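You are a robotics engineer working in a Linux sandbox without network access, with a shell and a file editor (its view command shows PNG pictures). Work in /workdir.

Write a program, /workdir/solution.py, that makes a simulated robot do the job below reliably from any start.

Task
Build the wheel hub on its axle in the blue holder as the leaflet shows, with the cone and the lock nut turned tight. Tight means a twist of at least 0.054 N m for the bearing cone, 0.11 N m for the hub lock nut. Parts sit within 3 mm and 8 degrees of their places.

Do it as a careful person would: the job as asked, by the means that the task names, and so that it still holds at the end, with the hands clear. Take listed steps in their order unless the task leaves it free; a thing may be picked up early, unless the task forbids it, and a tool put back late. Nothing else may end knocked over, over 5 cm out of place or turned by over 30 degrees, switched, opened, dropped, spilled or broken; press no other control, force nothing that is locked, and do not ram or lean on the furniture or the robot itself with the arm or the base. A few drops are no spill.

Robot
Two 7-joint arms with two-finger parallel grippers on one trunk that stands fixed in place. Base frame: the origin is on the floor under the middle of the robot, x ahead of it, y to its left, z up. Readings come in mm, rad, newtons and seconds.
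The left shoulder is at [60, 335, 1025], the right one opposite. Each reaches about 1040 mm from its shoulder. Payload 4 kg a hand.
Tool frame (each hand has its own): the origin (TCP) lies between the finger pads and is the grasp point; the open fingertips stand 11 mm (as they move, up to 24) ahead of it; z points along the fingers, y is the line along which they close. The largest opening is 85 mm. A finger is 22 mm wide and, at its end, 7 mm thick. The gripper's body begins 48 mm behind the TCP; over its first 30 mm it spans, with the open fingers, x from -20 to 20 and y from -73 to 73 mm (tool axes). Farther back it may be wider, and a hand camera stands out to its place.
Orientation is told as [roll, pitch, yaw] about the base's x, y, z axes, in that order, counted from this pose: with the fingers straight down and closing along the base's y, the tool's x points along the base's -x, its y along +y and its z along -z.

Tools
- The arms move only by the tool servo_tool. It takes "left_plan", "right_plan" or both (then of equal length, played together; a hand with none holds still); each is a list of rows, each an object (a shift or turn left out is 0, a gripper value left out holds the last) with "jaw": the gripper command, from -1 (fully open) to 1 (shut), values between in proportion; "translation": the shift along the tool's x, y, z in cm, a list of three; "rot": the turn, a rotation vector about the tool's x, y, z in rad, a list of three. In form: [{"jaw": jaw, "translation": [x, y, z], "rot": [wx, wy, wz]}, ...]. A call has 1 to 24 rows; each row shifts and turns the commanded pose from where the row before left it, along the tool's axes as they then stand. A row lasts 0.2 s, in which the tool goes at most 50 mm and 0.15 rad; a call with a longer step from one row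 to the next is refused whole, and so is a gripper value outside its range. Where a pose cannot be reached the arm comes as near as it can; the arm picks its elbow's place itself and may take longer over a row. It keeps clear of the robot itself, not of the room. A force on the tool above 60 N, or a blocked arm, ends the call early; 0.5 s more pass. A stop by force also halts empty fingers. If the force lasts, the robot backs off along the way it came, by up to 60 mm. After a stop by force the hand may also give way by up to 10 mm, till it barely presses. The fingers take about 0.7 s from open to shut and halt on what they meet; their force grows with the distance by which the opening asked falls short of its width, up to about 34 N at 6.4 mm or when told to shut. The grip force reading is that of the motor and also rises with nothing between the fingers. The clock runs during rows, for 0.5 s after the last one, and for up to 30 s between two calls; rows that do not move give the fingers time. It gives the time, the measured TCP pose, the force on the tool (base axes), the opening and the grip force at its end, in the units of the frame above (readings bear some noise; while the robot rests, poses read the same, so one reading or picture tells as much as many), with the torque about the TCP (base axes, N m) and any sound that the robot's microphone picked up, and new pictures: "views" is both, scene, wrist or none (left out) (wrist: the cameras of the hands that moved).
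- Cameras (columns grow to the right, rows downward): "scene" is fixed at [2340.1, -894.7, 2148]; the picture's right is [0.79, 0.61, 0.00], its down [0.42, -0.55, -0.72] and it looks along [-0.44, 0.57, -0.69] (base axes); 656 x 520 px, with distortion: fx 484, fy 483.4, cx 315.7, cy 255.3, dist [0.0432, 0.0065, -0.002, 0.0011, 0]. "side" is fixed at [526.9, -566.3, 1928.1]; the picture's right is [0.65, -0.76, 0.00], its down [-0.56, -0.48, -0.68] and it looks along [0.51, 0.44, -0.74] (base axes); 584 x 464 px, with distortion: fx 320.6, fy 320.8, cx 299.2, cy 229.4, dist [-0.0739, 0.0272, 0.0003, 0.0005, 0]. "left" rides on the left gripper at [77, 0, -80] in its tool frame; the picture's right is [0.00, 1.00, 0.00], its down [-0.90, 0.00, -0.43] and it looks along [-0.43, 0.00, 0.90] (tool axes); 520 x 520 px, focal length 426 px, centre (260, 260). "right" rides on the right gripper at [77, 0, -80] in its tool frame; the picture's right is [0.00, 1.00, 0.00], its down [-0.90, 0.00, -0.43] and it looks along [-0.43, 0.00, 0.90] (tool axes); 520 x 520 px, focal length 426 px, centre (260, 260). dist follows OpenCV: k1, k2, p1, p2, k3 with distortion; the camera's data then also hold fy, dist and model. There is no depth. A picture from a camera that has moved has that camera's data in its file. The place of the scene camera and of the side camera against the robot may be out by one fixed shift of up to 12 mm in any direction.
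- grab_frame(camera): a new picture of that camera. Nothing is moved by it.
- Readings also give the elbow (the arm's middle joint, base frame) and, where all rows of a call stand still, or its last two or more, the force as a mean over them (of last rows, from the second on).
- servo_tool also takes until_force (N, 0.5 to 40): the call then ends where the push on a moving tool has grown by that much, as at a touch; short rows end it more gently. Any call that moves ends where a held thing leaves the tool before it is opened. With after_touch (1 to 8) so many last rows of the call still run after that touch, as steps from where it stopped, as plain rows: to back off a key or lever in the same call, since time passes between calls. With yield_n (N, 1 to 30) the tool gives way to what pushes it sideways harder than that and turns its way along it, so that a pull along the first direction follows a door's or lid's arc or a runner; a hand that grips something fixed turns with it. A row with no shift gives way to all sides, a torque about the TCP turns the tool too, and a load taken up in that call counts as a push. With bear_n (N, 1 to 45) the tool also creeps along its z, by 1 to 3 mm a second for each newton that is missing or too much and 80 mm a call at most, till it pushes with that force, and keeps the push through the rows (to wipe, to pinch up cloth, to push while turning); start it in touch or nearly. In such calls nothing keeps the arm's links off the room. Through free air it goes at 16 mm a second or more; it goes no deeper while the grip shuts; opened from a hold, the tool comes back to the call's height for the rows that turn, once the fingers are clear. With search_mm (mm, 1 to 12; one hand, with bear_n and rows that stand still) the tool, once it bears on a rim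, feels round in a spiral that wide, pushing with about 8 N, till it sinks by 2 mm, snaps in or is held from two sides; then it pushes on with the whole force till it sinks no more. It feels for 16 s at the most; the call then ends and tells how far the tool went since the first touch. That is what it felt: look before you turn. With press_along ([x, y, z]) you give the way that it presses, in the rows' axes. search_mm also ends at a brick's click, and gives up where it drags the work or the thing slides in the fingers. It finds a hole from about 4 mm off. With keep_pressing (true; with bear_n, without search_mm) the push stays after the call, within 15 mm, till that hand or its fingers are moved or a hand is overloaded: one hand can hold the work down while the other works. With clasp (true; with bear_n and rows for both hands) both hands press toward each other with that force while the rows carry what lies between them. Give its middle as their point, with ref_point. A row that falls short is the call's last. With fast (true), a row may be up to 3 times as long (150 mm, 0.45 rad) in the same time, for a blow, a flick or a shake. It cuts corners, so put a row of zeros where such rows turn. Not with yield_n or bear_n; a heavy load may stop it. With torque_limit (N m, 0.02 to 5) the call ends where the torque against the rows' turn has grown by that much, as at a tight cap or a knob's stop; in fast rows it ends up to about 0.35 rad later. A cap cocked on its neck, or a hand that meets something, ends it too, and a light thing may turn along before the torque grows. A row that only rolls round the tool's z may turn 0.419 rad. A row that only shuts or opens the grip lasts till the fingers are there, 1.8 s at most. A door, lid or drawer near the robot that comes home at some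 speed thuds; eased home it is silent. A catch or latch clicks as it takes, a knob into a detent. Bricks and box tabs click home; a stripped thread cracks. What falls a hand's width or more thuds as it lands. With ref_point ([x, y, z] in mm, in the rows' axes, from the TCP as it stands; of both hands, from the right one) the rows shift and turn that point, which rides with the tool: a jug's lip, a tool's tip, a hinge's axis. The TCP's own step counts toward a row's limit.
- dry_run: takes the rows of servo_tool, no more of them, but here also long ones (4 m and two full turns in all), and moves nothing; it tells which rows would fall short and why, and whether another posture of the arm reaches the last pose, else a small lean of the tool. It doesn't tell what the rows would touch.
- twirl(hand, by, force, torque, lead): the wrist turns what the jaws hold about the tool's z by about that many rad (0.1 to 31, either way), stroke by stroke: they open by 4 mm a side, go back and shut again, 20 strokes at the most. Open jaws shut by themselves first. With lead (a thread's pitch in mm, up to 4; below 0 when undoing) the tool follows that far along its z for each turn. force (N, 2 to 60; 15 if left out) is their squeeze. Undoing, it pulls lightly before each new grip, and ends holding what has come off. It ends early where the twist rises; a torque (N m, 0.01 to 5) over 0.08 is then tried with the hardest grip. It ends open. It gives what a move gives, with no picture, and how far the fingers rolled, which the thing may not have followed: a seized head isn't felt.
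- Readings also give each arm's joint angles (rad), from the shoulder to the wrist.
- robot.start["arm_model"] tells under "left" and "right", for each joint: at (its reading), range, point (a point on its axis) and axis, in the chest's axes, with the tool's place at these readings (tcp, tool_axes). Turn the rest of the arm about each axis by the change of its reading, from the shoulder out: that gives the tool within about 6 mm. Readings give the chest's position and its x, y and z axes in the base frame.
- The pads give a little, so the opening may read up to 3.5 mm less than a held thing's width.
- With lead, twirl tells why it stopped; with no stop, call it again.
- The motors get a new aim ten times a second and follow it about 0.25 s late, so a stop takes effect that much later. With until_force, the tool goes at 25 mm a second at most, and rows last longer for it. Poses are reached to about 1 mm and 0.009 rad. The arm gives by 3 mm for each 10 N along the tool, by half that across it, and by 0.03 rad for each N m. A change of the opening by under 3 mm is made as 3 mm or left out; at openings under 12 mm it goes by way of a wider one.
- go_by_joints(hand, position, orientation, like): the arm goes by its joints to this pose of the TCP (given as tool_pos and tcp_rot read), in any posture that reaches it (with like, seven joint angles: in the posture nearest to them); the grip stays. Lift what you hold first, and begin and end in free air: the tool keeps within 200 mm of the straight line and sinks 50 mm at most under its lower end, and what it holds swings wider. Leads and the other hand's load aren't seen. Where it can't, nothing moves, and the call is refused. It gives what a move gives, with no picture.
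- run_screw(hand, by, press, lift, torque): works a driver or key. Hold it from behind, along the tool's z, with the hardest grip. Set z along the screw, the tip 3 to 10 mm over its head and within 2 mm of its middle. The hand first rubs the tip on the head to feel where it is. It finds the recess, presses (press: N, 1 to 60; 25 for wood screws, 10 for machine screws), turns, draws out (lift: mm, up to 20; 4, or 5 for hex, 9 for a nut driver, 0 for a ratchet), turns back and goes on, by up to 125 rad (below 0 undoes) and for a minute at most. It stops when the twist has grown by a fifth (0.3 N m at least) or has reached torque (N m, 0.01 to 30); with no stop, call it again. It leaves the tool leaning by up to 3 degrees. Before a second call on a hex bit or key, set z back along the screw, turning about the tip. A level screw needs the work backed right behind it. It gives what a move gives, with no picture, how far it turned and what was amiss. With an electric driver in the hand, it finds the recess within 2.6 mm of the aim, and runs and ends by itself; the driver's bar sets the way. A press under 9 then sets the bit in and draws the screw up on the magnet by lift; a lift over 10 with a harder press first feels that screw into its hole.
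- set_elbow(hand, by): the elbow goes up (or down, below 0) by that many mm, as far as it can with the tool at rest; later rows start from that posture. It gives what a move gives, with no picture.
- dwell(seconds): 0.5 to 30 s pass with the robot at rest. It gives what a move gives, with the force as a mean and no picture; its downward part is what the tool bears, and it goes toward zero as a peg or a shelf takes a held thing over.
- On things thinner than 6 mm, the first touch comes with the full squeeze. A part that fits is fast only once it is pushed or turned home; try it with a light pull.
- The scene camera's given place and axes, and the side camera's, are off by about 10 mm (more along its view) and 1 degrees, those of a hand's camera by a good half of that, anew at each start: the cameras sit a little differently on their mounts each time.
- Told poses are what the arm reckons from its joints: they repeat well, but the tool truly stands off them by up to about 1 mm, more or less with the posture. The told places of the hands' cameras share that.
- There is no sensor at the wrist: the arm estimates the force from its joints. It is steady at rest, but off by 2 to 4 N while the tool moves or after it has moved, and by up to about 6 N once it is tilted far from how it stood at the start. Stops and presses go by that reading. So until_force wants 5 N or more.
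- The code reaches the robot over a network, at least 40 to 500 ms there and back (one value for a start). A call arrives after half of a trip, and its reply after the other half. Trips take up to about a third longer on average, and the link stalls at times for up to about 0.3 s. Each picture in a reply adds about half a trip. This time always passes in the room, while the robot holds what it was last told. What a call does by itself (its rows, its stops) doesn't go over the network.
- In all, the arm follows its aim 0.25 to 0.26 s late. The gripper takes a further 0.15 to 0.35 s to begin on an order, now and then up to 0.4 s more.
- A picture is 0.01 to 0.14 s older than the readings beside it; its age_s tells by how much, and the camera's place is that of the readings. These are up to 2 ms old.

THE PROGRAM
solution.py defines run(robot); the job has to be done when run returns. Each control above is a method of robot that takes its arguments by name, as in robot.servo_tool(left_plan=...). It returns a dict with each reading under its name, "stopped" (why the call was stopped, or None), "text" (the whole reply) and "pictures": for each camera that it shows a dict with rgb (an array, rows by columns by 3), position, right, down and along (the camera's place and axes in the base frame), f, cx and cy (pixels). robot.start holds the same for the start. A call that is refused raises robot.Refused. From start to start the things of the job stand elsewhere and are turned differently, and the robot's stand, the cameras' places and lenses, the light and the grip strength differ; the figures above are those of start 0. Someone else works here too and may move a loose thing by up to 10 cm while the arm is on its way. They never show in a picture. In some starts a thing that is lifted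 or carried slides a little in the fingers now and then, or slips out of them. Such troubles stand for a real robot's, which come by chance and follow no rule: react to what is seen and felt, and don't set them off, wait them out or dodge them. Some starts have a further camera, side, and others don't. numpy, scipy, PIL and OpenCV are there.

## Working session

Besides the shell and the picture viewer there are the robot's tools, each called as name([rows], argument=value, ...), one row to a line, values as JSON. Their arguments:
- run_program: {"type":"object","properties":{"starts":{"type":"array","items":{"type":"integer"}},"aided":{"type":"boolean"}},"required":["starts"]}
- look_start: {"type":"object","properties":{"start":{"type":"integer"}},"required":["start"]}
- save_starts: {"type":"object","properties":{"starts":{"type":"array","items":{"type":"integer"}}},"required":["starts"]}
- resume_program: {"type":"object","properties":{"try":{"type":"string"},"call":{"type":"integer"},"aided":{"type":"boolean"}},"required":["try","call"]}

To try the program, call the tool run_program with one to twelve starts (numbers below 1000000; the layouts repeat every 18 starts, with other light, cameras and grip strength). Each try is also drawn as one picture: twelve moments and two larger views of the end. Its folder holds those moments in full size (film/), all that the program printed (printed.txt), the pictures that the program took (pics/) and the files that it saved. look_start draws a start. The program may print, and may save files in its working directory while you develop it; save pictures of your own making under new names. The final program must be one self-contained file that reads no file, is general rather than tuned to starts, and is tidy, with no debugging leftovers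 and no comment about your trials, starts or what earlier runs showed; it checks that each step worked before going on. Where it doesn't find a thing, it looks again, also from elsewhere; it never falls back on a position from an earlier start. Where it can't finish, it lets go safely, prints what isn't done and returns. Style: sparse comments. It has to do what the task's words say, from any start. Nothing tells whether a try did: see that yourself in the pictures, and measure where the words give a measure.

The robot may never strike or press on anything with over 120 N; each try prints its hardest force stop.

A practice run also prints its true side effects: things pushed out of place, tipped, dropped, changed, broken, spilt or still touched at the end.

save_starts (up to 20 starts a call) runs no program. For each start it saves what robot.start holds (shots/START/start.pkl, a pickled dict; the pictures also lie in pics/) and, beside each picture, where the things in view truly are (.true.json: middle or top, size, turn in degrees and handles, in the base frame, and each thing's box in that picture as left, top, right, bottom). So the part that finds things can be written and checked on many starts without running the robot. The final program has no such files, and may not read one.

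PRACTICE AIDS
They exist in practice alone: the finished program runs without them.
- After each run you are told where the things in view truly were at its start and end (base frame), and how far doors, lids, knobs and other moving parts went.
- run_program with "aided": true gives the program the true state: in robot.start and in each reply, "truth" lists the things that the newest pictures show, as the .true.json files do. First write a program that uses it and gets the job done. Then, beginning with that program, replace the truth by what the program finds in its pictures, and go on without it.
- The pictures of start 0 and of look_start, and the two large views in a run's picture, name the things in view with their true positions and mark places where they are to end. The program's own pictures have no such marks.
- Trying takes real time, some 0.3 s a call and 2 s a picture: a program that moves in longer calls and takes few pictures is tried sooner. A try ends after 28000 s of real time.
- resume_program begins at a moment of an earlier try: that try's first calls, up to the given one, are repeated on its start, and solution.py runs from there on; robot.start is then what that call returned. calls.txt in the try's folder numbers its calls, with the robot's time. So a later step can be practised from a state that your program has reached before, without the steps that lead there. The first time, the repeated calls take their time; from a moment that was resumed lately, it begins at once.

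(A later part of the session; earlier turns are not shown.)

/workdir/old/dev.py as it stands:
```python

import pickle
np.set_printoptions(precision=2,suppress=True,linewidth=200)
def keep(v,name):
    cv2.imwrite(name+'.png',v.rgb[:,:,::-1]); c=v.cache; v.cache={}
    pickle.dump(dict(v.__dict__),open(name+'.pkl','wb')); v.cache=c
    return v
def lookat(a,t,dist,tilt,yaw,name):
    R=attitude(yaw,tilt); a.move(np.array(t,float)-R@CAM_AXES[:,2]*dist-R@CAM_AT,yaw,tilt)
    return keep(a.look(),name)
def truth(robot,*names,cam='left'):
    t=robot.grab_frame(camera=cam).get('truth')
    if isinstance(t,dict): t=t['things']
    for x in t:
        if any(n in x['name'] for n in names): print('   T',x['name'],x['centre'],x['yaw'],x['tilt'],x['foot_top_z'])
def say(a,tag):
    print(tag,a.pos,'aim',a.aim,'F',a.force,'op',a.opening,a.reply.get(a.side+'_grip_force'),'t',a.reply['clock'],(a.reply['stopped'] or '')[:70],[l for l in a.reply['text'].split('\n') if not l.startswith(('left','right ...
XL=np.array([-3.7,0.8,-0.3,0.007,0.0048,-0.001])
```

```bash
cd /workdir; wc -l p*.py dev.py; cat runs/022_start3/printed.txt | head -300
```

```text
  101 p1_geo.py
  245 p2_see.py
  113 p3_arm.py
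  367 p4_job.py
   47 dev.py
  873 total
[17 24s] holder [664.61  81.61 750.27] 0.549 89.547 [-3.93  1.59 -0.79  0.01  0.01 -0.01] 4145
[17 24s] leaflet [691.43 522.23   9.   887.7 ]
[17 24s] cand axle [596.81 217.66 759.27] 0.244 0.153 1
[17 24s] cand axle [585.31 220.76 759.27] 0.548 0.229 1
[17 24s] cand dust ring [ 607.38 -123.75  767.02] 0.724 0.721 2
[17 24s] cand dust ring [616.72 -76.34 764.87] 0.695 0.695 2
[17 24s] cand ball cage [666.16 -86.04 768.02] 0.572 0.508 2
[17 24s] cand ball cage [ 655.41 -134.54  767.52] 0.591 0.532 2
[17 24s] cand ball cage [561.71  29.76 762.57] 0.379 0.159 2
[17 24s] cand hub shell [563.56 128.41 751.82] 0.601 0.461 2
[17 24s] cand bearing cone [560.06  28.31 750.72] 0.737 0.729 2
[17 24s] cand brass spacer [ 597.23 -172.83  767.92] 0.669 0.668 2
[17 24s] cand lock nut [ 645.26 -183.64  767.37] 0.709 0.683 2
[17 24s] stock {'axle': [array([585.31, 220.76, 759.27])], 'dust ring': [array([ 607.38, -123.75,  767.02]), array([616.72, -76.34, 764.87])], 'ball cage': [array([ 655.41, -134.54,  767.52]), array([666.16, -86.04, 768.02])], 'hub shell': [array([563.56, 128.41, 751.82])], 'bearing cone': [array([560.06,  28.31, 750.72])], 'brass spacer': [array([ 597.23, -172.83,  767.92])], 'lock nut': [array([ 645.26, -183.64,  767.37])]}
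[22 35s] bore [664.2   81.27 750.27] 0.559
[27 41s] cand axle [586.41 220.61 761.02] 0.541 0.373 2
[27 41s] close axle [585.31 220.76 759.27] [586.21 220.61 760.27]
[27 41s] grip 0.0 -0.0 0.0
[27 41s] block 83.817
[34 53s] down [-0.31  0.29  0.73] None
[38 60s]    T hub axle [625.0, 85.0, 888.0] -90.0 0 [815.0, 961.0]
[38 60s] hold axle 0.505 0.045 [-5.95  0.23 -6.6 ] 8.8
[41 67s] lower [ 0.12  0.36 -0.35] 6.646 None
[42 69s] lower [ 0.1  -0.05 -0.46] -3.459 None
[47 77s]    T hub axle [665.0, 80.0, 850.0] -89.0 0 [777.0, 923.0]
[49 79s] tip [  0.7    0.35 145.3 ] 0.655
[54 86s] cand dust ring [ 607.03 -124.6   766.17] 0.767 0.767 2
[54 86s] cand dust ring [617.22 -75.64 767.42] 0.757 0.757 2
[54 86s] close dust ring [ 607.38 -123.75  767.02] [ 606.88 -124.25  768.27]
[54 86s] grip 2.061 -0.26 0.47
[61 97s] down [ 0.02 -0.56  0.71] None
[65 105s]    T dust ring [629.0, 96.0, 946.0] -69.0 3 [943.0, 950.0]
[65 105s] hold dust ring 0.767 -0.04 [ 0.64 -0.65 -0.19] 30.7
[71 114s] lower [-0.19  0.43  0.15] 135.45 None
[72 119s] lower [0.07 0.36 0.55] 49.55 None
[73 122s] lower [-0.09 -0.06  2.18] 36.676 None
[79 130s]    T dust ring [665.0, 81.0, 817.0] -68.0 0 [814.0, 819.0]
[81 132s] tip [  0.     0.55 144.5 ] 0.65
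[81 132s] seen dust ring [0.   1.06 0.45] 0.734
[86 140s] cand ball cage [ 655.76 -134.89  767.37] 0.621 0.541 2
[86 140s] cand ball cage [666.21 -86.04 767.87] 0.634 0.535 2
[86 140s] close ball cage [ 655.41 -134.54  767.52] [ 655.61 -134.89  768.27]
[86 140s] grip 0.621 -0.26 0.47
[93 151s] down [0.29 0.69 0.2 ] None
[97 158s]    T ball cage [629.0, 99.0, 947.0] -68.0 0 [943.0, 950.0]
[97 158s]    T hub lock nut [646.0, -185.0, 772.0] -102.0 0 [768.0, 776.0]
[97 158s]    T hub parts board [656.0, -136.0, 762.0] -102.0 0 [750.0, 774.0]
[97 158s] hold ball cage 0.545 0.0 [-0.01  0.39 -1.8 ] 26.8
[100 165s] lower [-0.3  -0.17 -0.8 ] 133.701 None
[101 169s] lower [0.1  0.17 1.  ] 55.501 None
[102 172s] lower [ 0.81 -0.22  4.63] 44.63 None
[103 177s] wiggle [ 1.39 -0.28 44.44] None
[105 181s] SHORT [-0.2  0.1 -4.9] 0.002 -0.007 [ 0.36  0.67 -0.04  1.57  0.04  0.43 -0.02]
[109 186s]    T hub axle [666.0, 80.0, 850.0] -90.0 0 [777.0, 923.0]
[109 186s]    T ball cage [666.0, 80.0, 823.0] -68.0 3 [819.0, 827.0]
[109 186s]    T dust ring [666.0, 80.0, 816.0] -68.0 0 [814.0, 819.0]
[111 188s] tip [  1.2    0.5  145.65] 0.642
[111 188s] seen ball cage [1.22 0.51 2.6 ] 0.51
[116 195s] cand hub shell [562.91 127.76 750.22] 0.565 0.53 2
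[116 195s] close hub shell [563.56 128.41 751.82] [562.91 127.76 750.27]
[116 195s] grip 1.302 0.65 0.47
[123 207s] down [0.16 0.87 0.94] None
[128 215s]    T hub shell [629.0, 97.0, 976.0] 116.0 0 [943.0, 1010.0]
[128 215s] hold hub shell 0.55 0.0 [-0.14  0.06  0.55] 54.9
[134 226s] lower [ 0.35  0.22 -1.1 ] 130.551 None
[135 230s] lower [ 1.23 -0.06  0.45] 52.151 None
[136 233s] lower [1.03 0.42 3.05] 40.252 None
[142 242s]    T hub shell [666.0, 82.0, 850.0] 116.0 2 [816.0, 884.0]
[142 242s]    T ball cage [666.0, 81.0, 823.0] -65.0 2 [819.0, 827.0]
[142 242s]    T dust ring [666.0, 81.0, 817.0] -68.0 0 [814.0, 819.0]
[144 244s] tip [  1.35   0.35 144.7 ] 0.594
[144 244s] seen hub shell [ 1.73  2.91 -0.45] 0.51
[149 252s] cand ball cage [666.31 -85.54 767.57] 0.606 0.527 2
[149 252s] cand ball cage [554.51  33.11 750.27] 0.271 0.156 1
[149 252s] cand ball cage [ 646.06 -192.64  750.27] 0.316 0.129 1
[149 252s] close ball cage [666.16 -86.04 768.02] [666.11 -85.54 768.27]
[149 252s] grip 0.0 -0.0 0.47
[156 262s] down [-0.09  0.51  0.1 ] None
[160 269s]    T ball cage [631.0, 98.0, 945.0] -91.0 1 [941.0, 948.0]
[160 269s]    T hub parts board [657.0, -136.0, 762.0] -102.0 0 [750.0, 774.0]
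[160 269s] hold ball cage 0.63 -0.04 [ 0.7   0.08 -2.38] 27.6
[165 278s] lower [ 0.64 -0.36  0.57] 135.267 None
[166 279s] lower [-0.54 -0.2  -0.83] 121.667 None
[167 282s] lower [0.39 0.34 0.87] 108.867 None
[172 289s]    T ball cage [667.0, 82.0, 880.0] -97.0 16 [872.0, 887.0]
[172 289s]    T hub shell [667.0, 82.0, 850.0] 116.0 1 [816.0, 884.0]
[172 289s]    T ball cage [666.0, 81.0, 823.0] -65.0 1 [819.0, 827.0]
[172 289s]    T dust ring [666.0, 81.0, 817.0] -67.0 1 [814.0, 819.0]
[174 291s] tip [  1.55   0.15 143.6 ] 0.512
[174 291s] seen ball cage [1.08 1.85 0.5 ] 0.425
[179 298s] cand dust ring [617.62 -74.99 766.82] 0.75 0.749 2
[179 298s] close dust ring [616.72 -76.34 764.87] [617.77 -74.64 768.27]
[179 298s] grip 0.524 0.26 0.47
[184 307s] down [ 0.05  0.57 -0.09] None
[188 314s]    T dust ring [631.0, 97.0, 944.0] -104.0 1 [941.0, 946.0]
[188 314s]    T brass spacer [597.0, -174.0, 770.0] -102.0 0 [768.0, 773.0]
[188 314s]    T hub parts board [657.0, -135.0, 762.0] -102.0 0 [750.0, 774.0]
[188 314s] hold dust ring 0.784 0.0 [1.   0.18 0.3 ] 31.7
[192 320s] lower [ 0.5  -0.31  0.99] 134.587 None
[193 322s] lower [-0.28 -0.38 -0.52] 122.981 None
[194 325s] lower [ 0.3  -0.16  1.79] 110.787 None
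[199 332s]    T dust ring [666.0, 81.0, 883.0] -104.0 5 [879.0, 888.0]
[199 332s]    T ball cage [666.0, 82.0, 876.0] -97.0 1 [873.0, 880.0]
[199 332s]    T hub shell [666.0, 81.0, 850.0] 116.0 1 [816.0, 883.0]
[199 332s]    T ball cage [666.0, 80.0, 823.0] -65.0 1 [820.0, 827.0]
[199 332s]    T dust ring [666.0, 80.0, 817.0] -68.0 0 [814.0, 819.0]
[201 334s] tip [  1.2    0.35 143.6 ] 0.685
[201 334s] seen dust ring [0.52 1.36 0.2 ] 0.667
[206 341s] cand bearing cone [559.91  27.61 750.07] 0.646 0.639 2
[206 341s] close bearing cone [560.06  28.31 750.72] [559.91  27.61 750.27]
[206 341s] grip 1.312 0.65 0.47
[213 352s] down [-0.36 -0.36 -0.46] None
[218 360s]    T bearing cone [630.0, 96.0, 954.0] 54.0 1 [943.0, 965.0]
[218 360s] hold bearing cone 0.659 0.0 [ 0.74 -0.49  5.1 ] 20.3
[221 366s] lower [-0.82 -0.15 -1.02] 132.58 None
[222 367s] lower [-0.53  0.33  0.48] 111.48 None
[223 370s] lower [ 0.36 -0.47 11.43] 107.928 stopped in row 12 (left hand): the force on the tool changed by as much as was asked; the commanded pose now lies on the row's line, as far along as the tool got
[224 375s] wiggle [  2.42  -0.98 107.5 ] None
[226 379s] SHORT [-1.   1.  -7.3] -0.001 -0.012 [ 0.38  0.58 -0.02  1.49  0.01  0.6   0.  ]
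[229 382s]    T dust ring [667.0, 81.0, 883.0] -105.0 6 [879.0, 888.0]
[229 382s]    T bearing cone [665.0, 81.0, 891.0] 54.0 2 [879.0, 902.0]
[231 385s] tip [  1.     0.2  143.95] 0.471
[231 385s] seen bearing cone [0.52 0.55 2.85] 0.429
[235 423s] twirl [-0.17 -0.52 -1.89] -0.005 31.7 None ['fingers rolled: 6.283', 'strokes: 4']
[241 460s] twirl [-0.47 -0.62 -0.29] -0.007 31.7 None ['fingers rolled: 6.283', 'strokes: 4']
[247 499s] twirl [-0.17 -0.12 -1.19] 0.001 31.7 None ['fingers rolled: 6.283', 'strokes: 4']
[249 532s] twirl [-0.97 -0.72 -1.29] 0.0 31.7 None ['fingers rolled: 6.283', 'strokes: 4']
[255 564s] twirl [-0.47  0.08 -1.59] -0.172 32.0 the twist at the wrist rose to the torque asked for ['fingers rolled: 3.194', 'strokes: 4']
[260 580s] twirl [0.23 0.48 0.41] -0.497 31.7 the twist at the wrist rose to the torque asked for ['fingers rolled: 0.14', 'strokes: 2']
[264 587s]    T dust ring [665.0, 80.0, 883.0] -107.0 0 [880.0, 885.0]
[264 587s]    T ball cage [665.0, 81.0, 876.0] -102.0 0 [873.0, 880.0]
[264 587s]    T hub shell [666.0, 81.0, 850.0] 111.0 0 [817.0, 883.0]
[264 587s]    T ball cage [665.0, 80.0, 823.0] -70.0 0 [820.0, 827.0]
[264 587s]    T dust ring [665.0, 80.0, 816.0] -73.0 0 [814.0, 819.0]
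[264 587s]    T bearing cone [665.0, 80.0, 883.0] -126.0 0 [872.0, 894.0]
[266 589s] tip [  0.15   0.15 144.15] 0.547
[266 589s] seen bearing cone [-0.15  0.7   0.55] 0.463
[271 597s] cand brass spacer [ 596.53 -172.13  767.77] 0.693 0.693 2
[271 597s] close brass spacer [ 597.23 -172.83  767.92] [ 596.38 -171.98  768.27]
[271 597s] grip 0.0 -0.0 0.47
[278 608s] down [-0.1  -0.57 -0.41] None
[282 616s]    T brass spacer [629.0, 95.0, 944.0] -82.0 0 [941.0, 946.0]
[282 616s] hold brass spacer 0.821 0.0 [ 1.05 -0.6  -1.  ] 17.9
[288 625s] lower [ 0.5   0.02 -0.95] 133.199 None
[289 628s] lower [ 0.33 -0.35 -0.  ] 119.999 None
[294 635s]    T brass spacer [665.0, 80.0, 897.0] -83.0 0 [894.0, 899.0]
[296 637s] tip [  0.     0.35 144.45] 0.643
[296 637s] seen brass spacer [ 0.15 -0.14 -1.55] 0.558
[301 645s] cand lock nut [ 645.61 -182.84  767.72] 0.68 0.637 2
[301 645s] close lock nut [ 645.26 -183.64  767.37] [ 645.46 -182.69  768.27]
[301 645s] grip 1.008 0.5 0.47
[304 652s] down [ 0.55 -0.49 -0.11] None
[308 660s]    T hub lock nut [629.0, 96.0, 945.0] -113.0 0 [941.0, 949.0]
[308 660s] hold lock nut 0.533 0.04 [ 0.36 -0.53  0.32] 16.9
[314 670s] lower [-0.43  0.64 -0.32] 134.125 None
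[315 672s] lower [-0.42 -0.47  2.93] 128.425 None
[320 679s]    T hub axle [664.0, 80.0, 850.0] -95.0 0 [777.0, 923.0]
[320 679s]    T dust ring [664.0, 81.0, 883.0] -106.0 0 [880.0, 885.0]
[320 679s]    T ball cage [664.0, 81.0, 876.0] -102.0 0 [873.0, 880.0]
[320 679s]    T hub shell [665.0, 81.0, 850.0] 111.0 0 [817.0, 883.0]
[320 679s]    T ball cage [664.0, 80.0, 823.0] -70.0 0 [820.0, 827.0]
[320 679s]    T dust ring [664.0, 80.0, 816.0] -72.0 0 [814.0, 819.0]
[320 679s]    T brass spacer [664.0, 80.0, 897.0] -83.0 0 [894.0, 899.0]
[320 679s]    T bearing cone [664.0, 80.0, 883.0] -126.0 0 [872.0, 894.0]
[320 679s]    T hub lock nut [664.0, 80.0, 909.0] -113.0 0 [905.0, 913.0]
[322 681s] tip [ -0.5   0.8 145.1] 0.55
[322 681s] seen lock nut [-0.36 -0.63 -0.95] 0.392
[330 724s] twirl [ 0.22 -1.45 -1.17] -0.002 26.0 None ['fingers rolled: 6.283', 'strokes: 4']
[336 761s] twirl [-0.08 -0.85 -1.07] 0.0 26.0 None ['fingers rolled: 6.283', 'strokes: 4']
[338 794s] twirl [-0.38 -1.15 -0.67] 0.0 26.5 None ['fingers rolled: 6.283', 'strokes: 4']
[344 832s] twirl [-0.28 -1.15 -1.47] -0.003 26.5 None ['fingers rolled: 6.283', 'strokes: 4']
[350 870s] twirl [-0.38 -0.25 -0.67] -0.006 26.5 None ['fingers rolled: 6.283', 'strokes: 4']
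[353 902s] twirl [ 0.32 -0.35 -1.07] -2.499 26.5 the twist at the wrist rose to the torque asked for ['fingers rolled: 5.533', 'strokes: 4']
[358 927s] twirl [0.42 0.15 0.13] 0.478 29.1 the twist at the wrist rose to the torque asked for ['fingers rolled: 0.035', 'strokes: 2']
[362 933s]    T dust ring [665.0, 81.0, 883.0] -103.0 0 [880.0, 885.0]
[362 933s]    T hub lock nut [665.0, 80.0, 903.0] -123.0 0 [899.0, 907.0]
[364 935s] tip [  0.15   0.5  144.85] 0.548
[364 935s] seen lock nut [-0.35 -0.14 -0.45] 0.425
[364 935s] END 1403.453
```

```bash
cd /workdir; cat p1_geo.py p2_see.py
```

```text
"""Builds the wheel hub on its axle with the left arm, guided by that hand's camera and by touch."""
import itertools

import cv2
import numpy as np
from scipy.optimize import least_squares
from scipy.spatial.transform import Rotation

UP = np.array([0.0, 0.0, 1.0])
SHOULDER = np.array([60.0, 335.0, 1025.0])
DOWN_POSE = np.diag([-1.0, 1.0, -1.0])
CAMERA_AT = np.array([77.0, 0.0, -80.0])
CAMERA_AXES = np.array([[0, -0.9031, -0.4295], [1, 0, 0], [0, -0.4295, 0.9031]])
# At this tilt the camera looks straight down, and the axle passes between it and the gripper's body.
LEAN = 0.47


# Geometry

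def turn(vector):
    return Rotation.from_rotvec(vector).as_matrix()


def attitude(yaw, tilt):
    """Tool axes. A tilt above 0 swings the fingers toward the camera's side."""
    return turn([0, 0, yaw]) @ turn([0, tilt, 0]) @ DOWN_POSE


def outward(point):
    """The yaw that puts the camera on the side away from the shoulder."""
    return np.arctan2(point[1] - SHOULDER[1], point[0] - SHOULDER[0]) + np.pi


def wrap(angle, period=2 * np.pi):
    return (angle + period / 2) % period - period / 2


def heading_vector(angle):
    return np.array([np.cos(angle), np.sin(angle), 0.0])


def apart(a, b):
    return np.linalg.norm((a - b)[..., :2], axis=-1)


def ramp(x, low, high):
    return np.clip((x - low) / (high - low), 0, 1)


def grid(span, step):
    axes = [np.arange(-round(s / step), round(s / step) + 1) * step for s in span]
    return np.stack(np.meshgrid(*axes, indexing="ij"), -1).reshape(-1, 3)


def tip_ahead(opening):
    return float(np.interp(opening, [0, 18, 32, 45, 65, 85], [23.8, 23.6, 22.8, 21.2, 17.0, 10.5]))


# An outline is a pair of arrays: points, and the direction of the edge at each.

def circle(radius, z, n=40):
    a = np.arange(n) * 2 * np.pi / n
    c, s = np.cos(a), np.sin(a)
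    return np.c_[radius * c, radius * s, np.full(n, z)], np.c_[-s, c, 0 * c]


def joined(*outlines):
    return tuple(np.vstack(a) for a in zip(*outlines))


def circles(*sizes):
    return joined(*[circle(*size) for size in sizes])


def lines(*ends, n=8):
    ends = np.array(ends, float)
    points = [a + (b - a) * t for a, b in ends for t in (np.arange(n) + 0.5) / n]
    return np.array(points), np.repeat([(b - a) / np.linalg.norm(b - a) for a, b in ends], n, axis=0)


def polygon(corners, n=8):
    return lines(*zip(corners, corners[1:] + corners[:1]), n=n)


def rectangle(length, width, z, x=0.0, n=8):
    return polygon([(x + a * length / 2, b * width / 2, z) for a, b in ((1, 1), (-1, 1), (-1, -1), (1, -1))], n)


def hexagon(across, z):
    return polygon([heading_vector((k + 0.5) * np.pi / 3) * across / np.sqrt(3) + z * UP for k in range(6)])


def flanks(toward, *spans):
    """The sides of upright cylinders (radius, bottom, top), as seen from the given direction."""
    side = heading_vector(np.arctan2(toward[1], toward[0]) + np.pi / 2)
    return lines(*[(s * r * side + low * UP, s * r * side + high * UP) for r, low, high in spans for s in (-1, 1)], n=12)


def turned(outline, axes):
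    return tuple(a @ axes.T for a in outline)


# Seeing

class Camera:
    """What is learnt about the hand's camera: its true seat, and the colour it gives the bench."""

    def __init__(self):
        self.mount = np.zeros(6)
        self.bench_colour = None


class View:
    def __init__(self, picture, camera, opening):
        self.rgb, self.camera, self.opening = picture["rgb"], camera, opening
        self.f, self.centre = picture["f"], np.array([picture["cx"], picture["cy"]], float)
        self.told_at = np.array(picture["position"], float)
        self.told_axes = np.array([picture["right"], picture["down"], picture["along"]], float).T
        self.tool_axes = Rotation.from_matrix(self.told_axes @ CAMERA_AXES.T).as_matrix()
        self.tcp = self.told_at - self.tool_axes @ CAMERA_AT
        r, g, b = np.moveaxis(np.log(self.rgb.astype(np.float32) + 12), -1, 0)
        self.logs = np.dstack([(r + 2 * g + b) / 4, r - b, g - (r + b) / 2])
        self.cache = {}
        self.remount()

    def remount(self):
        self.at = self.told_at + self.told_axes @ self.camera.mount[:3]
        self.axes = self.told_axes @ turn(self.camera.mount[3:])

    def project(self, points):
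        q = (points - self.at) @ self.axes
        return self.centre + self.f * q[..., :2] / np.maximum(q[..., 2:], 1e-3)

    def on_plane(self, pixels, z):
        xy = (np.asarray(pixels, float) - self.centre) / self.f
        rays = np.concatenate([xy, np.ones_like(xy[..., :1])], -1) @ self.axes.T
        return self.at + rays * (z - self.at[2]) / rays[..., 2:]

    def gradients(self, blur):
        if blur not in self.cache:
            image = cv2.GaussianBlur(self.logs * np.float32([1, 1.5, 2]), (0, 0), blur)
            self.cache[blur] = [cv2.Sobel(image, -1, i, 1 - i, scale=np.hypot(blur, 1) * 2.5 / 8) for i in (1, 0)]
        return self.cache[blur]

    def clear(self):
        """1 where the fingers do not hide the scene."""
        mask = np.ones(self.rgb.shape[:2], np.uint8)
        half, tip = self.opening / 2, tip_ahead(self.opening)
        for side in (-1, 1):
            for x, outer, near, far in ((12, half + 9, tip + 1, tip - 40), (20, half + 32, tip - 40, -60)):
                corners = np.array(list(itertools.product((-x, x), (side * half, side * outer), (near, far))))
                pixels = self.project(self.tcp + corners @ self.tool_axes.T)
                cv2.fillConvexPoly(mask, cv2.convexHull(pixels.astype(np.int32)), 0)
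        return mask

    def tint(self, colour):
        """How well each pixel has the named colour, judged against that of the bench."""
        if colour not in self.cache:
            light, warm, green = np.moveaxis(cv2.GaussianBlur(self.logs, (0, 0), 0.7) - self.camera.bench_colour, -1, 0)
            steel = ramp(warm, -0.08, -0.2) * ramp(warm, -0.8, -0.6)
            self.cache.update(
                steel=steel, paper=steel * ramp(light, -0.6, -0.4),
                black=ramp(light, -0.4, -1.0) * ramp(warm, 0.3, 0.1),
                orange=ramp(warm, 0.18, 0.32) * ramp(green, 0.02, -0.03),
                brass=ramp(warm, 0.2, 0.4) * ramp(green, 0.08, 0.15),
                bench=ramp(warm, -0.14, -0.08) * ramp(warm, 0.28, 0.2),
                bare=ramp(np.abs(warm), 0.14, 0.07) * ramp(green, 0.04, 0.02),
                clear=np.float32(self.clear()))
        return self.cache[colour]

    def share(self, colour, places, points):
        return sample(self.tint(colour), self.project(places[:, None] + points)).mean(1)

    def edges(self, outline, places, blur):
        """Mean edge strength across the outline, for each of the places."""
        points, tangents = outline
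        pixels = self.project(places[:, None] + points)
        t = self.project(places[:, None] + points + 0.2 * tangents) - pixels
        t /= np.linalg.norm(t, axis=-1, keepdims=True) + 1e-9
        gx, gy = (sample(g, pixels) for g in self.gradients(blur))
        across = np.linalg.norm(gx * t[..., 1:] - gy * t[..., :1], axis=-1)
        along = np.linalg.norm(gx * t[..., :1] + gy * t[..., 1:], axis=-1)
        strength = np.maximum(across - along, 0)
        return (strength / (strength + 0.3)).mean(1)


def sample(image, pixels):
    flat = np.clip(pixels.reshape(-1, 2), -9, 9999).astype(np.float32)
    block = np.resize(flat, (-(-len(flat) // 1024), 1024, 2))
    values = cv2.remap(image, block, None, cv2.INTER_LINEAR)
    return values.reshape((-1,) + image.shape[2:])[:len(flat)].reshape(pixels.shape[:-1] + image.shape[2:])


def locate(views, outline, guess, span, axes=np.eye(3)):
    """The place within `span` of the guess where the outline fits best, and how well it fits."""
    place, span = np.array(guess, float), np.array(span, float)
    outlines = [turned(outline((v.at - place) @ axes) if callable(outline) else outline, axes) for v in views]
    for step, blur in ((1.2, 1.8), (0.5, 1.0), (0.15, 0.8)):
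        places = place + grid(span, step) @ axes.T
        score = np.mean([v.edges(o, places, blur) for v, o in zip(views, outlines)], axis=0)
        place, span = places[score.argmax()], (span > 0) * step * 1.2
    return place, score.max()


def best_turn(views, outline, place, angles):
    scores = [sum(v.edges(turned(outline, turn(a * UP)), place[None], 1.2)[0] for v in views) for a in angles]
    return angles[int(np.argmax(scores))]


def calibrate(views, camera, bench):
    """Sets the camera's seat from the grain of the bench; gives the bench's height and the matches that agree."""
    sift = cv2.SIFT_create(1200, contrastThreshold=0.008)
    features = [sift.detectAndCompute(cv2.cvtColor(v.rgb, cv2.COLOR_RGB2GRAY), v.clear()) for v in views]
    pairs = []
    for (a, (keys_a, codes_a)), (b, (keys_b, codes_b)) in itertools.combinations(zip(views, features), 2):
        if min(len(keys_a), len(keys_b)) > 2:
            good = [m for m, n in cv2.BFMatcher().knnMatch(codes_a, codes_b, k=2) if m.distance < 0.75 * n.distance]
            pixels = np.reshape([keys_a[m.queryIdx].pt + keys_b[m.trainIdx].pt for m in good], (-1, 4)) - 0.25
            pairs.append((a, pixels[:, :2], b, pixels[:, 2:]))

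    def gaps(x):
        camera.mount = x[:6]
        for v in views:
            v.remount()
        return np.vstack([(a.on_plane(p, x[6]) - b.on_plane(q, x[6]))[:, :2] for a, p, b, q in pairs])

    x, unit = np.r_[camera.mount, bench], np.array([5, 5, 5, 0.01, 0.01, 0.01, 10])
    for limit in (30, 5, 1.5):
        near = np.linalg.norm(gaps(x), axis=1) < limit
        x = least_squares(lambda y: np.r_[gaps(y)[near].ravel(), 0.1 * (y / unit)[:6]], x,
                          loss="cauchy", f_scale=limit / 4, x_scale=unit).x
    return x[6], int((np.linalg.norm(gaps(x), axis=1) < 1).sum())


def spot_holder(views, bench):
    """Rough middle and heading of the blue plate, or None."""
    found = []
    for v in views:
        warm = cv2.GaussianBlur(v.logs[..., 1], (0, 0), 1)
        blue = cv2.morphologyEx(np.uint8(warm < -0.4), cv2.MORPH_CLOSE, np.ones((3, 3)))
        for contour in cv2.findContours(blue, cv2.RETR_EXTERNAL, cv2.CHAIN_APPROX_SIMPLE)[0]:
            hull = cv2.convexHull(contour)
            flat = np.float32(v.on_plane(hull[:, 0], bench + 10)[:, :2])
            if 3000 < cv2.contourArea(flat) < 13000:
                inside = cv2.fillConvexPoly(np.zeros_like(blue), hull, 1)
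                around = np.median(warm[cv2.dilate(inside, np.ones((17, 17))) > inside])
                middle, (a, b), angle = cv2.minAreaRect(flat)
                misfit = abs(max(a, b) - 110) + abs(min(a, b) - 70)
                if around > 0.12:
                    score = blue[inside > 0].mean() - misfit / 100
                    found.append((score, np.r_[middle, bench], np.radians(angle + 90 * (a < b))))
    return max(found, key=lambda f: f[0])[1:] if found else None


def find_leaflet(views, bench, heading):
    """Points on the tent-shaped leaflet, which stands along the bench, fitted from one of the paper's corners."""
    corners = []
    for v in views:
        paper = cv2.morphologyEx(np.uint8(v.tint("paper") * v.tint("clear") > 0.5), cv2.MORPH_OPEN, np.ones((3, 3)))
        beside = cv2.blur(v.tint("bench") * v.tint("clear"), (25, 25), borderType=cv2.BORDER_CONSTANT)
        for contour in cv2.findContours(paper, cv2.RETR_EXTERNAL, cv2.CHAIN_APPROX_SIMPLE)[0]:
            if cv2.contourArea(contour) > 1500:
                pixels = cv2.approxPolyDP(cv2.convexHull(contour), 12, True)[:, 0]
                corners += [v.on_plane(p, bench) for p in pixels if beside[p[1], p[0]] > 0.55]
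    rim = lines(*[((x, y, 0), end) for y in (0, 193) for x, end in
                  ((0, (210, y, 0)), (210, (420, y, 0)), (0, (0, 96.5, 265)), (420, (420, 96.5, 265)))])
    x, y, _ = grid([210, 96, 0], 12).T
    faces = np.c_[x + 210, y + 96.5, 265 - np.abs(y) * 265 / 96.5]
    inner = faces[(np.abs(x) < 195) & (faces[:, 2] > 10)][::5]
    best, points, corners = 0.0, np.zeros((0, 3)), np.array(corners)
    for yaw, ends, sides in itertools.product(np.arange(-0.6, 0.6, 0.025) if len(corners) else [], (-1, 1), (-1, 1)):
        axes = turn((heading + yaw) * UP) * [ends, sides, 1]
        score = sum(v.edges(turned(rim, axes), corners, 1.8) + 0.3 * v.share("paper", corners, inner @ axes.T)
                    - 2 * v.share("bench", corners, inner @ axes.T) for v in views)
        if score.max() > best:
            best, points = score.max(), faces @ axes.T + corners[score.argmax()]
    return points


# The parts. Heights count from a part's foot.

class Part:
    def __init__(self, name, colour, radius, hole, height, face, grip, outline):
        """`face` is the height of the coloured ring that shows from above, `grip` where the fingers take it."""
        self.name, self.colour, self.radius, self.hole = name, colour, radius, hole
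        self.height, self.face, self.grip, self.outline = height, face, grip, outline
        self.inside = circles(*[(hole + (radius - hole) * t, face, 12) for t in (0.35, 0.7)])[0]
        self.around = circle(radius * 1.15 + 2.5, face, 16)[0]

    def shade(self, view, places):
        shade = view.share(self.colour, places, self.inside) - view.share(self.colour, places, self.around)
        if self in (CONE, NUT):
            deep = view.share("black", places, circles((0.5, self.face, 2), (2.5, self.face, 6))[0])
            shade *= 1 - 0.6 * np.abs(deep - (self is CONE))
        return shade


def axle_outline(toward):
    return joined(circles((4.3, 146), (10.5, 37), (10.5, 28.5)), flanks(toward, (4, 55, 93), (4.4, 98, 144)))


def tip_outline(toward):
    return joined(circle(4.3, 0), flanks(toward, (4.4, -15, -1)))


AXLE = Part("axle", "black", 4.5, 0, 146, 146, 131, axle_outline)
AXLE.inside = np.arange(55, 140, 12)[:, None] * UP
AXLE.around = circles(*[(11, z, 4) for z in AXLE.inside[:, 2]])[0]
RING = Part("dust ring", "orange", 16, 8.5, 5, 5, 2.5, circles((16, 5), (8.5, 5)))
CAGE = Part("ball cage", "steel", 14, 7, 7, 4, 3.5, circles((14, 4), (7, 4)))
SHELL = Part("hub shell", "steel", 28, 6.5, 66, 57, 55.5, circles((28, 57, 80), (6.6, 56), (18.5, 66)))
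CONE = Part("bearing cone", "steel", 10.5, 4.8, 22, 22, 18, circles((10.4, 22), (4.7, 22)))
SPACER = Part("brass spacer", "brass", 9, 5, 5, 5, 2.5, circles((9, 5), (5, 5)))
NUT = Part("lock nut", "steel", 8.7, 5, 8, 8, 4, circles((8.9, 8), (4.8, 8)))
HOLDER_TOP = joined(circle(5, 42.5), *[rectangle(6.5, 23.5, 49, x) for x in (-12.2, 12.2)])
HOLDER = joined(HOLDER_TOP, rectangle(109, 69, 10, n=16))
# Parts stand on the bench, on a board or plate, or on a peg.
LEVELS = np.array([0.0, 10.0, 18.0])


def find(views, part, middle, span, bench):
    """The places of such parts within `span` of the middle, the surest first."""
    step = max(2.5, part.radius / 3.5)
    flat = grid([span, span, 0], step) + [middle[0], middle[1], bench]
    places = np.vstack([flat + z * UP for z in ([9] if span > 200 else LEVELS)])
    total = seen = 0
    for v in views:
        clear = v.share("clear", places, part.inside[::3]) > 0.7
        shade = np.zeros(len(places))
        if clear.any():
            shade[clear] = part.shade(v, places[clear])
        total, seen = total + shade, seen + clear
    rough, found = total / (seen + 0.3), []
    for _ in range(6):
        if rough.max() < 0.2:
            break
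        place = places[rough.argmax()]
        rough[apart(places, place) < max(15, part.radius * 1.5)] = 0
        seeing = [v for v in views if v.share("clear", place[None], part.inside[::3])[0] > 0.7]
        place, fit = locate(seeing, part.outline, place, [step, step, 9 * (len(seeing) > 1)])
        score = fit * np.mean([part.shade(v, place[None])[0] for v in seeing])
        debug("cand", part.name, place, fit, score, len(seeing))
        if score > (0.08 if part is AXLE else 0.22):
            found.append((score, place))
    return [place for _, place in sorted(found, key=lambda f: -f[0])]
```

```bash
cd /workdir; cat p3_arm.py dev.py mk.sh
```

```text
# Moving

class Arm:
    """One arm. Its yaw is kept unwrapped, so that the last joint stays within its range."""

    def __init__(self, robot, side):
        self.robot, self.side = robot, side
        self.jaw = float(np.clip(1 - 2 * robot.start[side + "_opening"] / 85, -1, 1))
        self.note(robot.start)
        self.resync()

    def note(self, reply):
        self.stopped = reply["stopped"]
        self.pos = np.array(reply[self.side + "_tool_pos"], float)
        self.axes = Rotation.from_euler("xyz", reply[self.side + "_tcp_rot"]).as_matrix() @ DOWN_POSE
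        self.opening = reply[self.side + "_opening"]
        self.joints = reply[self.side + "_joint angles"]
        self.reply = reply

    def resync(self):
        """Takes the measured pose as the commanded one."""
        self.aim, self.aim_axes = self.pos.copy(), self.axes.copy()
        _, self.tilt, yaw = Rotation.from_matrix(self.axes @ DOWN_POSE).as_euler("xyz")
        about = outward(self.pos) - self.joints[6] - self.joints[4] * np.cos(self.joints[5])
        self.yaw = about + wrap(yaw - about)

    def play(self, rows, **options):
        for i in range(0, len(rows), 24):
            self.note(self.robot.servo_tool(**{self.side + "_plan": rows[i:i + 24]}, **options))
            if self.stopped:
                break

    def follow(self, poses, step=40.0, **options):
        """Goes through the poses (position, yaw, tilt); tells whether it came to the last."""
        rows = []
        for pos, yaw, tilt in poses:
            askew = Rotation.from_matrix(attitude(self.yaw, self.tilt).T @ self.aim_axes).as_rotvec()
            angle = np.hypot(yaw - self.yaw, tilt - self.tilt) + np.linalg.norm(askew)
            n = int(max(1, np.ceil(np.linalg.norm(pos - self.aim) / step), np.ceil(angle / 0.14)))
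            axes = [attitude(self.yaw + (yaw - self.yaw) * t, self.tilt + (tilt - self.tilt) * t)
                    @ turn(askew * (1 - t)) for t in np.linspace(0, 1, n + 1)]
            rows += [{"jaw": self.jaw, "rot": Rotation.from_matrix(a.T @ b).as_rotvec().tolist(),
                      "translation": (a.T @ (pos - self.aim) / n / 10).tolist()} for a, b in zip(axes, axes[1:])]
            self.aim, self.aim_axes, self.yaw, self.tilt = np.array(pos, float), axes[-1], yaw, tilt
        self.play(rows + [{"jaw": self.jaw}] * (0 if options else 2), **options)
        askew = Rotation.from_matrix(self.axes.T @ self.aim_axes).magnitude()
        if self.stopped or np.linalg.norm(self.pos - self.aim) > 4 or askew > 0.06:
            self.resync()
            return False
        return True

    def move(self, pos, yaw=None, tilt=None, step=40.0, **options):
        pose = np.array(pos, float), self.yaw if yaw is None else yaw, self.tilt if tilt is None else tilt
        return self.follow([pose], step, **options)

    def settle(self, where, goal):
        """Brings a point of the tool to its goal, against the arm's small sticking."""
        for _ in range(4):
            error = goal - self.pos - self.axes @ where
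            if np.linalg.norm(error) < 0.45:
                break
            self.move(self.aim + error * (0.8 if np.linalg.norm(error) < 2 else 1), step=10)

    def grip(self, opening):
        self.jaw = float(np.clip(1 - 2 * opening / 85, -1, 1))
        self.play([{"jaw": self.jaw}] * 3)
        return self.opening


def hand_points(opening):
    """Points on the fingers, the gripper, its camera and the wrist, in the tool's axes."""
    half, tip = opening / 2, tip_ahead(opening)
    boxes = [((-11, 11), (half, half + 7.5), (tip - 20, tip), 4),
             ((-11, 11), (half, half + 13), (tip - 40, tip - 20), 7),
             ((-19, 19), (half - 5, min(half + 33, 73)), (tip - 62, tip - 40), 10),
             ((-20, 20), (0, 62 + half / 4), (-95, -48), 14),
             ((-57, 40), (0, 45), (-320, -80), 25),
             ((40, 103), (0, 17), (-130, -72), 15),
             ((40, 82), (0, 46), (-175, -140), 20)]
    points = np.vstack([list(itertools.product(*[np.linspace(a, b, int((b - a) / step) + 2) for a, b in sides]))
                        for *sides, step in boxes])
    return np.vstack([points, points * [1, -1, 1]])


def strain(pos, yaw, tilt):
    """How awkward a pose is for the left arm: 0 is easy, 100 is out of reach."""
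    fingers = attitude(yaw, tilt)[:, 2]
    wrist = pos - 310 * fingers - SHOULDER
    reach = np.linalg.norm(wrist)
    slope = np.arcsin(wrist[2] / reach) - np.arccos(np.clip((reach ** 2 - 78200) / (629 * reach), -1, 1))
    forearm = np.cos(slope) * heading_vector(np.arctan2(wrist[1], wrist[0])) + np.sin(slope) * UP
    bend = np.arccos(forearm @ fingers)
    spin = abs(yaw - outward(pos))
    return (100 * (ramp(reach, 712, 738) + ramp(reach, 285, 245) + ramp(bend, 1.9, 2.05) + ramp(spin, 2.5, 3.0))
            + 15 * ramp(bend, 0.4, 0.1) + 2 * spin + max(0, reach - 738))


class Relief:
    """A height map of the bench, made of upright cylinders (x, y, radius, top) widened by a margin."""

    def __init__(self, cylinders, bench, margin):
        self.corner = np.array([-300.0, -800.0])
        self.heights = np.full((1100, 900), bench, np.float32)
        for x, y, radius, top in sorted(cylinders, key=lambda c: c[3]):
            middle = np.round(([x, y] - self.corner) * 8).astype(int)
            cv2.circle(self.heights, middle.tolist(), int((radius + margin) * 8), float(top), -1, shift=4)

    def lowest(self, pos, points):
        """The height of `pos` at which points that ride with it would first touch."""
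        column, row = np.round((pos[:2] + points[:, :2] - self.corner) / 2).astype(int).T
        return (self.heights[np.clip(row, 0, 1099), np.clip(column, 0, 899)] - points[:, 2]).max()



import pickle, time, os
np.set_printoptions(precision=2, suppress=True, linewidth=220)
_S = {"n": 0, "calls": 0, "truth": {}, "clock": 0}
def debug(*a):
    if a[0] == "cand" and a[4] < 0.1: return
    print(f"[{_S['calls']} {_S['clock']:.0f}s]", *[round(float(x), 3) if isinstance(x, (float, np.floating)) else x for x in a])
def extra(r):
    return [l for l in r["text"].split("\n") if not l.startswith(("left", "right", "chest", "head", "clock", "stopped"))]
class _Robot:
    def __init__(s, r): s.r, s.start, s.Refused = r, r.start, r.Refused
    def __getattr__(s, n):
        f = getattr(s.r, n)
        def g(**k):
            out = f(**k); _S["calls"] += 1; _S["clock"] = out.get("clock") or _S["clock"]
            if out.get("stopped") and "until_force" not in k and n != "twirl": debug("STOP", n, out["stopped"])
            if n == "servo_tool" and extra(out) not in ([], [""]): debug("TEXT", extra(out))
            t = out.get("truth")
            if n == "grab_frame" and t:
                t = t["things"] if isinstance(t, dict) else t
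                for x in t:
                    key = (x["name"], *x["centre"], x["tilt"])
                    if key not in _S["truth"]:
                        _S["truth"][key] = 1
                        if _S["n"] > 8: debug("   T", x["name"], x["centre"], x["yaw"], x["tilt"], x["foot_top_z"])
            return out
        return g
_picture = Job.picture
def picture(self):
    v = _picture(self); _S["n"] += 1
    pickle.dump(dict(pic=dict(rgb=cv2.imencode(".png", v.rgb)[1], f=v.f, cx=v.centre[0], cy=v.centre[1], position=v.told_at, right=v.told_axes[:, 0], down=v.told_axes[:, 1], along=v.told_axes[:, 2]),
                     opening=v.opening, mount=self.camera.mount, colour=self.camera.bench_colour, bench=self.bench, base=getattr(self, "base", None), held=self.held and self.held.name,
                     foot=getattr(self, "foot", None), part_axes=getattr(self, "part_axes", None)), open(f"v{_S['calls']:03d}.pkl", "wb"))
    return v
Job.picture = picture
_follow = Arm.follow
def follow(self, poses, *a, **k):
    ok = _follow(self, poses, *a, **k)
    if not ok and not k: debug("SHORT", self.pos - poses[-1][0], self.yaw - poses[-1][1], self.tilt - poses[-1][2], np.array(self.joints))
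    return ok
Arm.follow = follow
_run = run
def run(robot):
    t = time.time()
    try: _run(_Robot(robot))
    finally: debug("END", time.time() - t)
#!/bin/sh
cd /workdir && cat p1_geo.py p2_see.py p3_arm.py p4_job.py > lib.py && cat lib.py dev.py $1 > solution.py && python3 -c "import solution"
```

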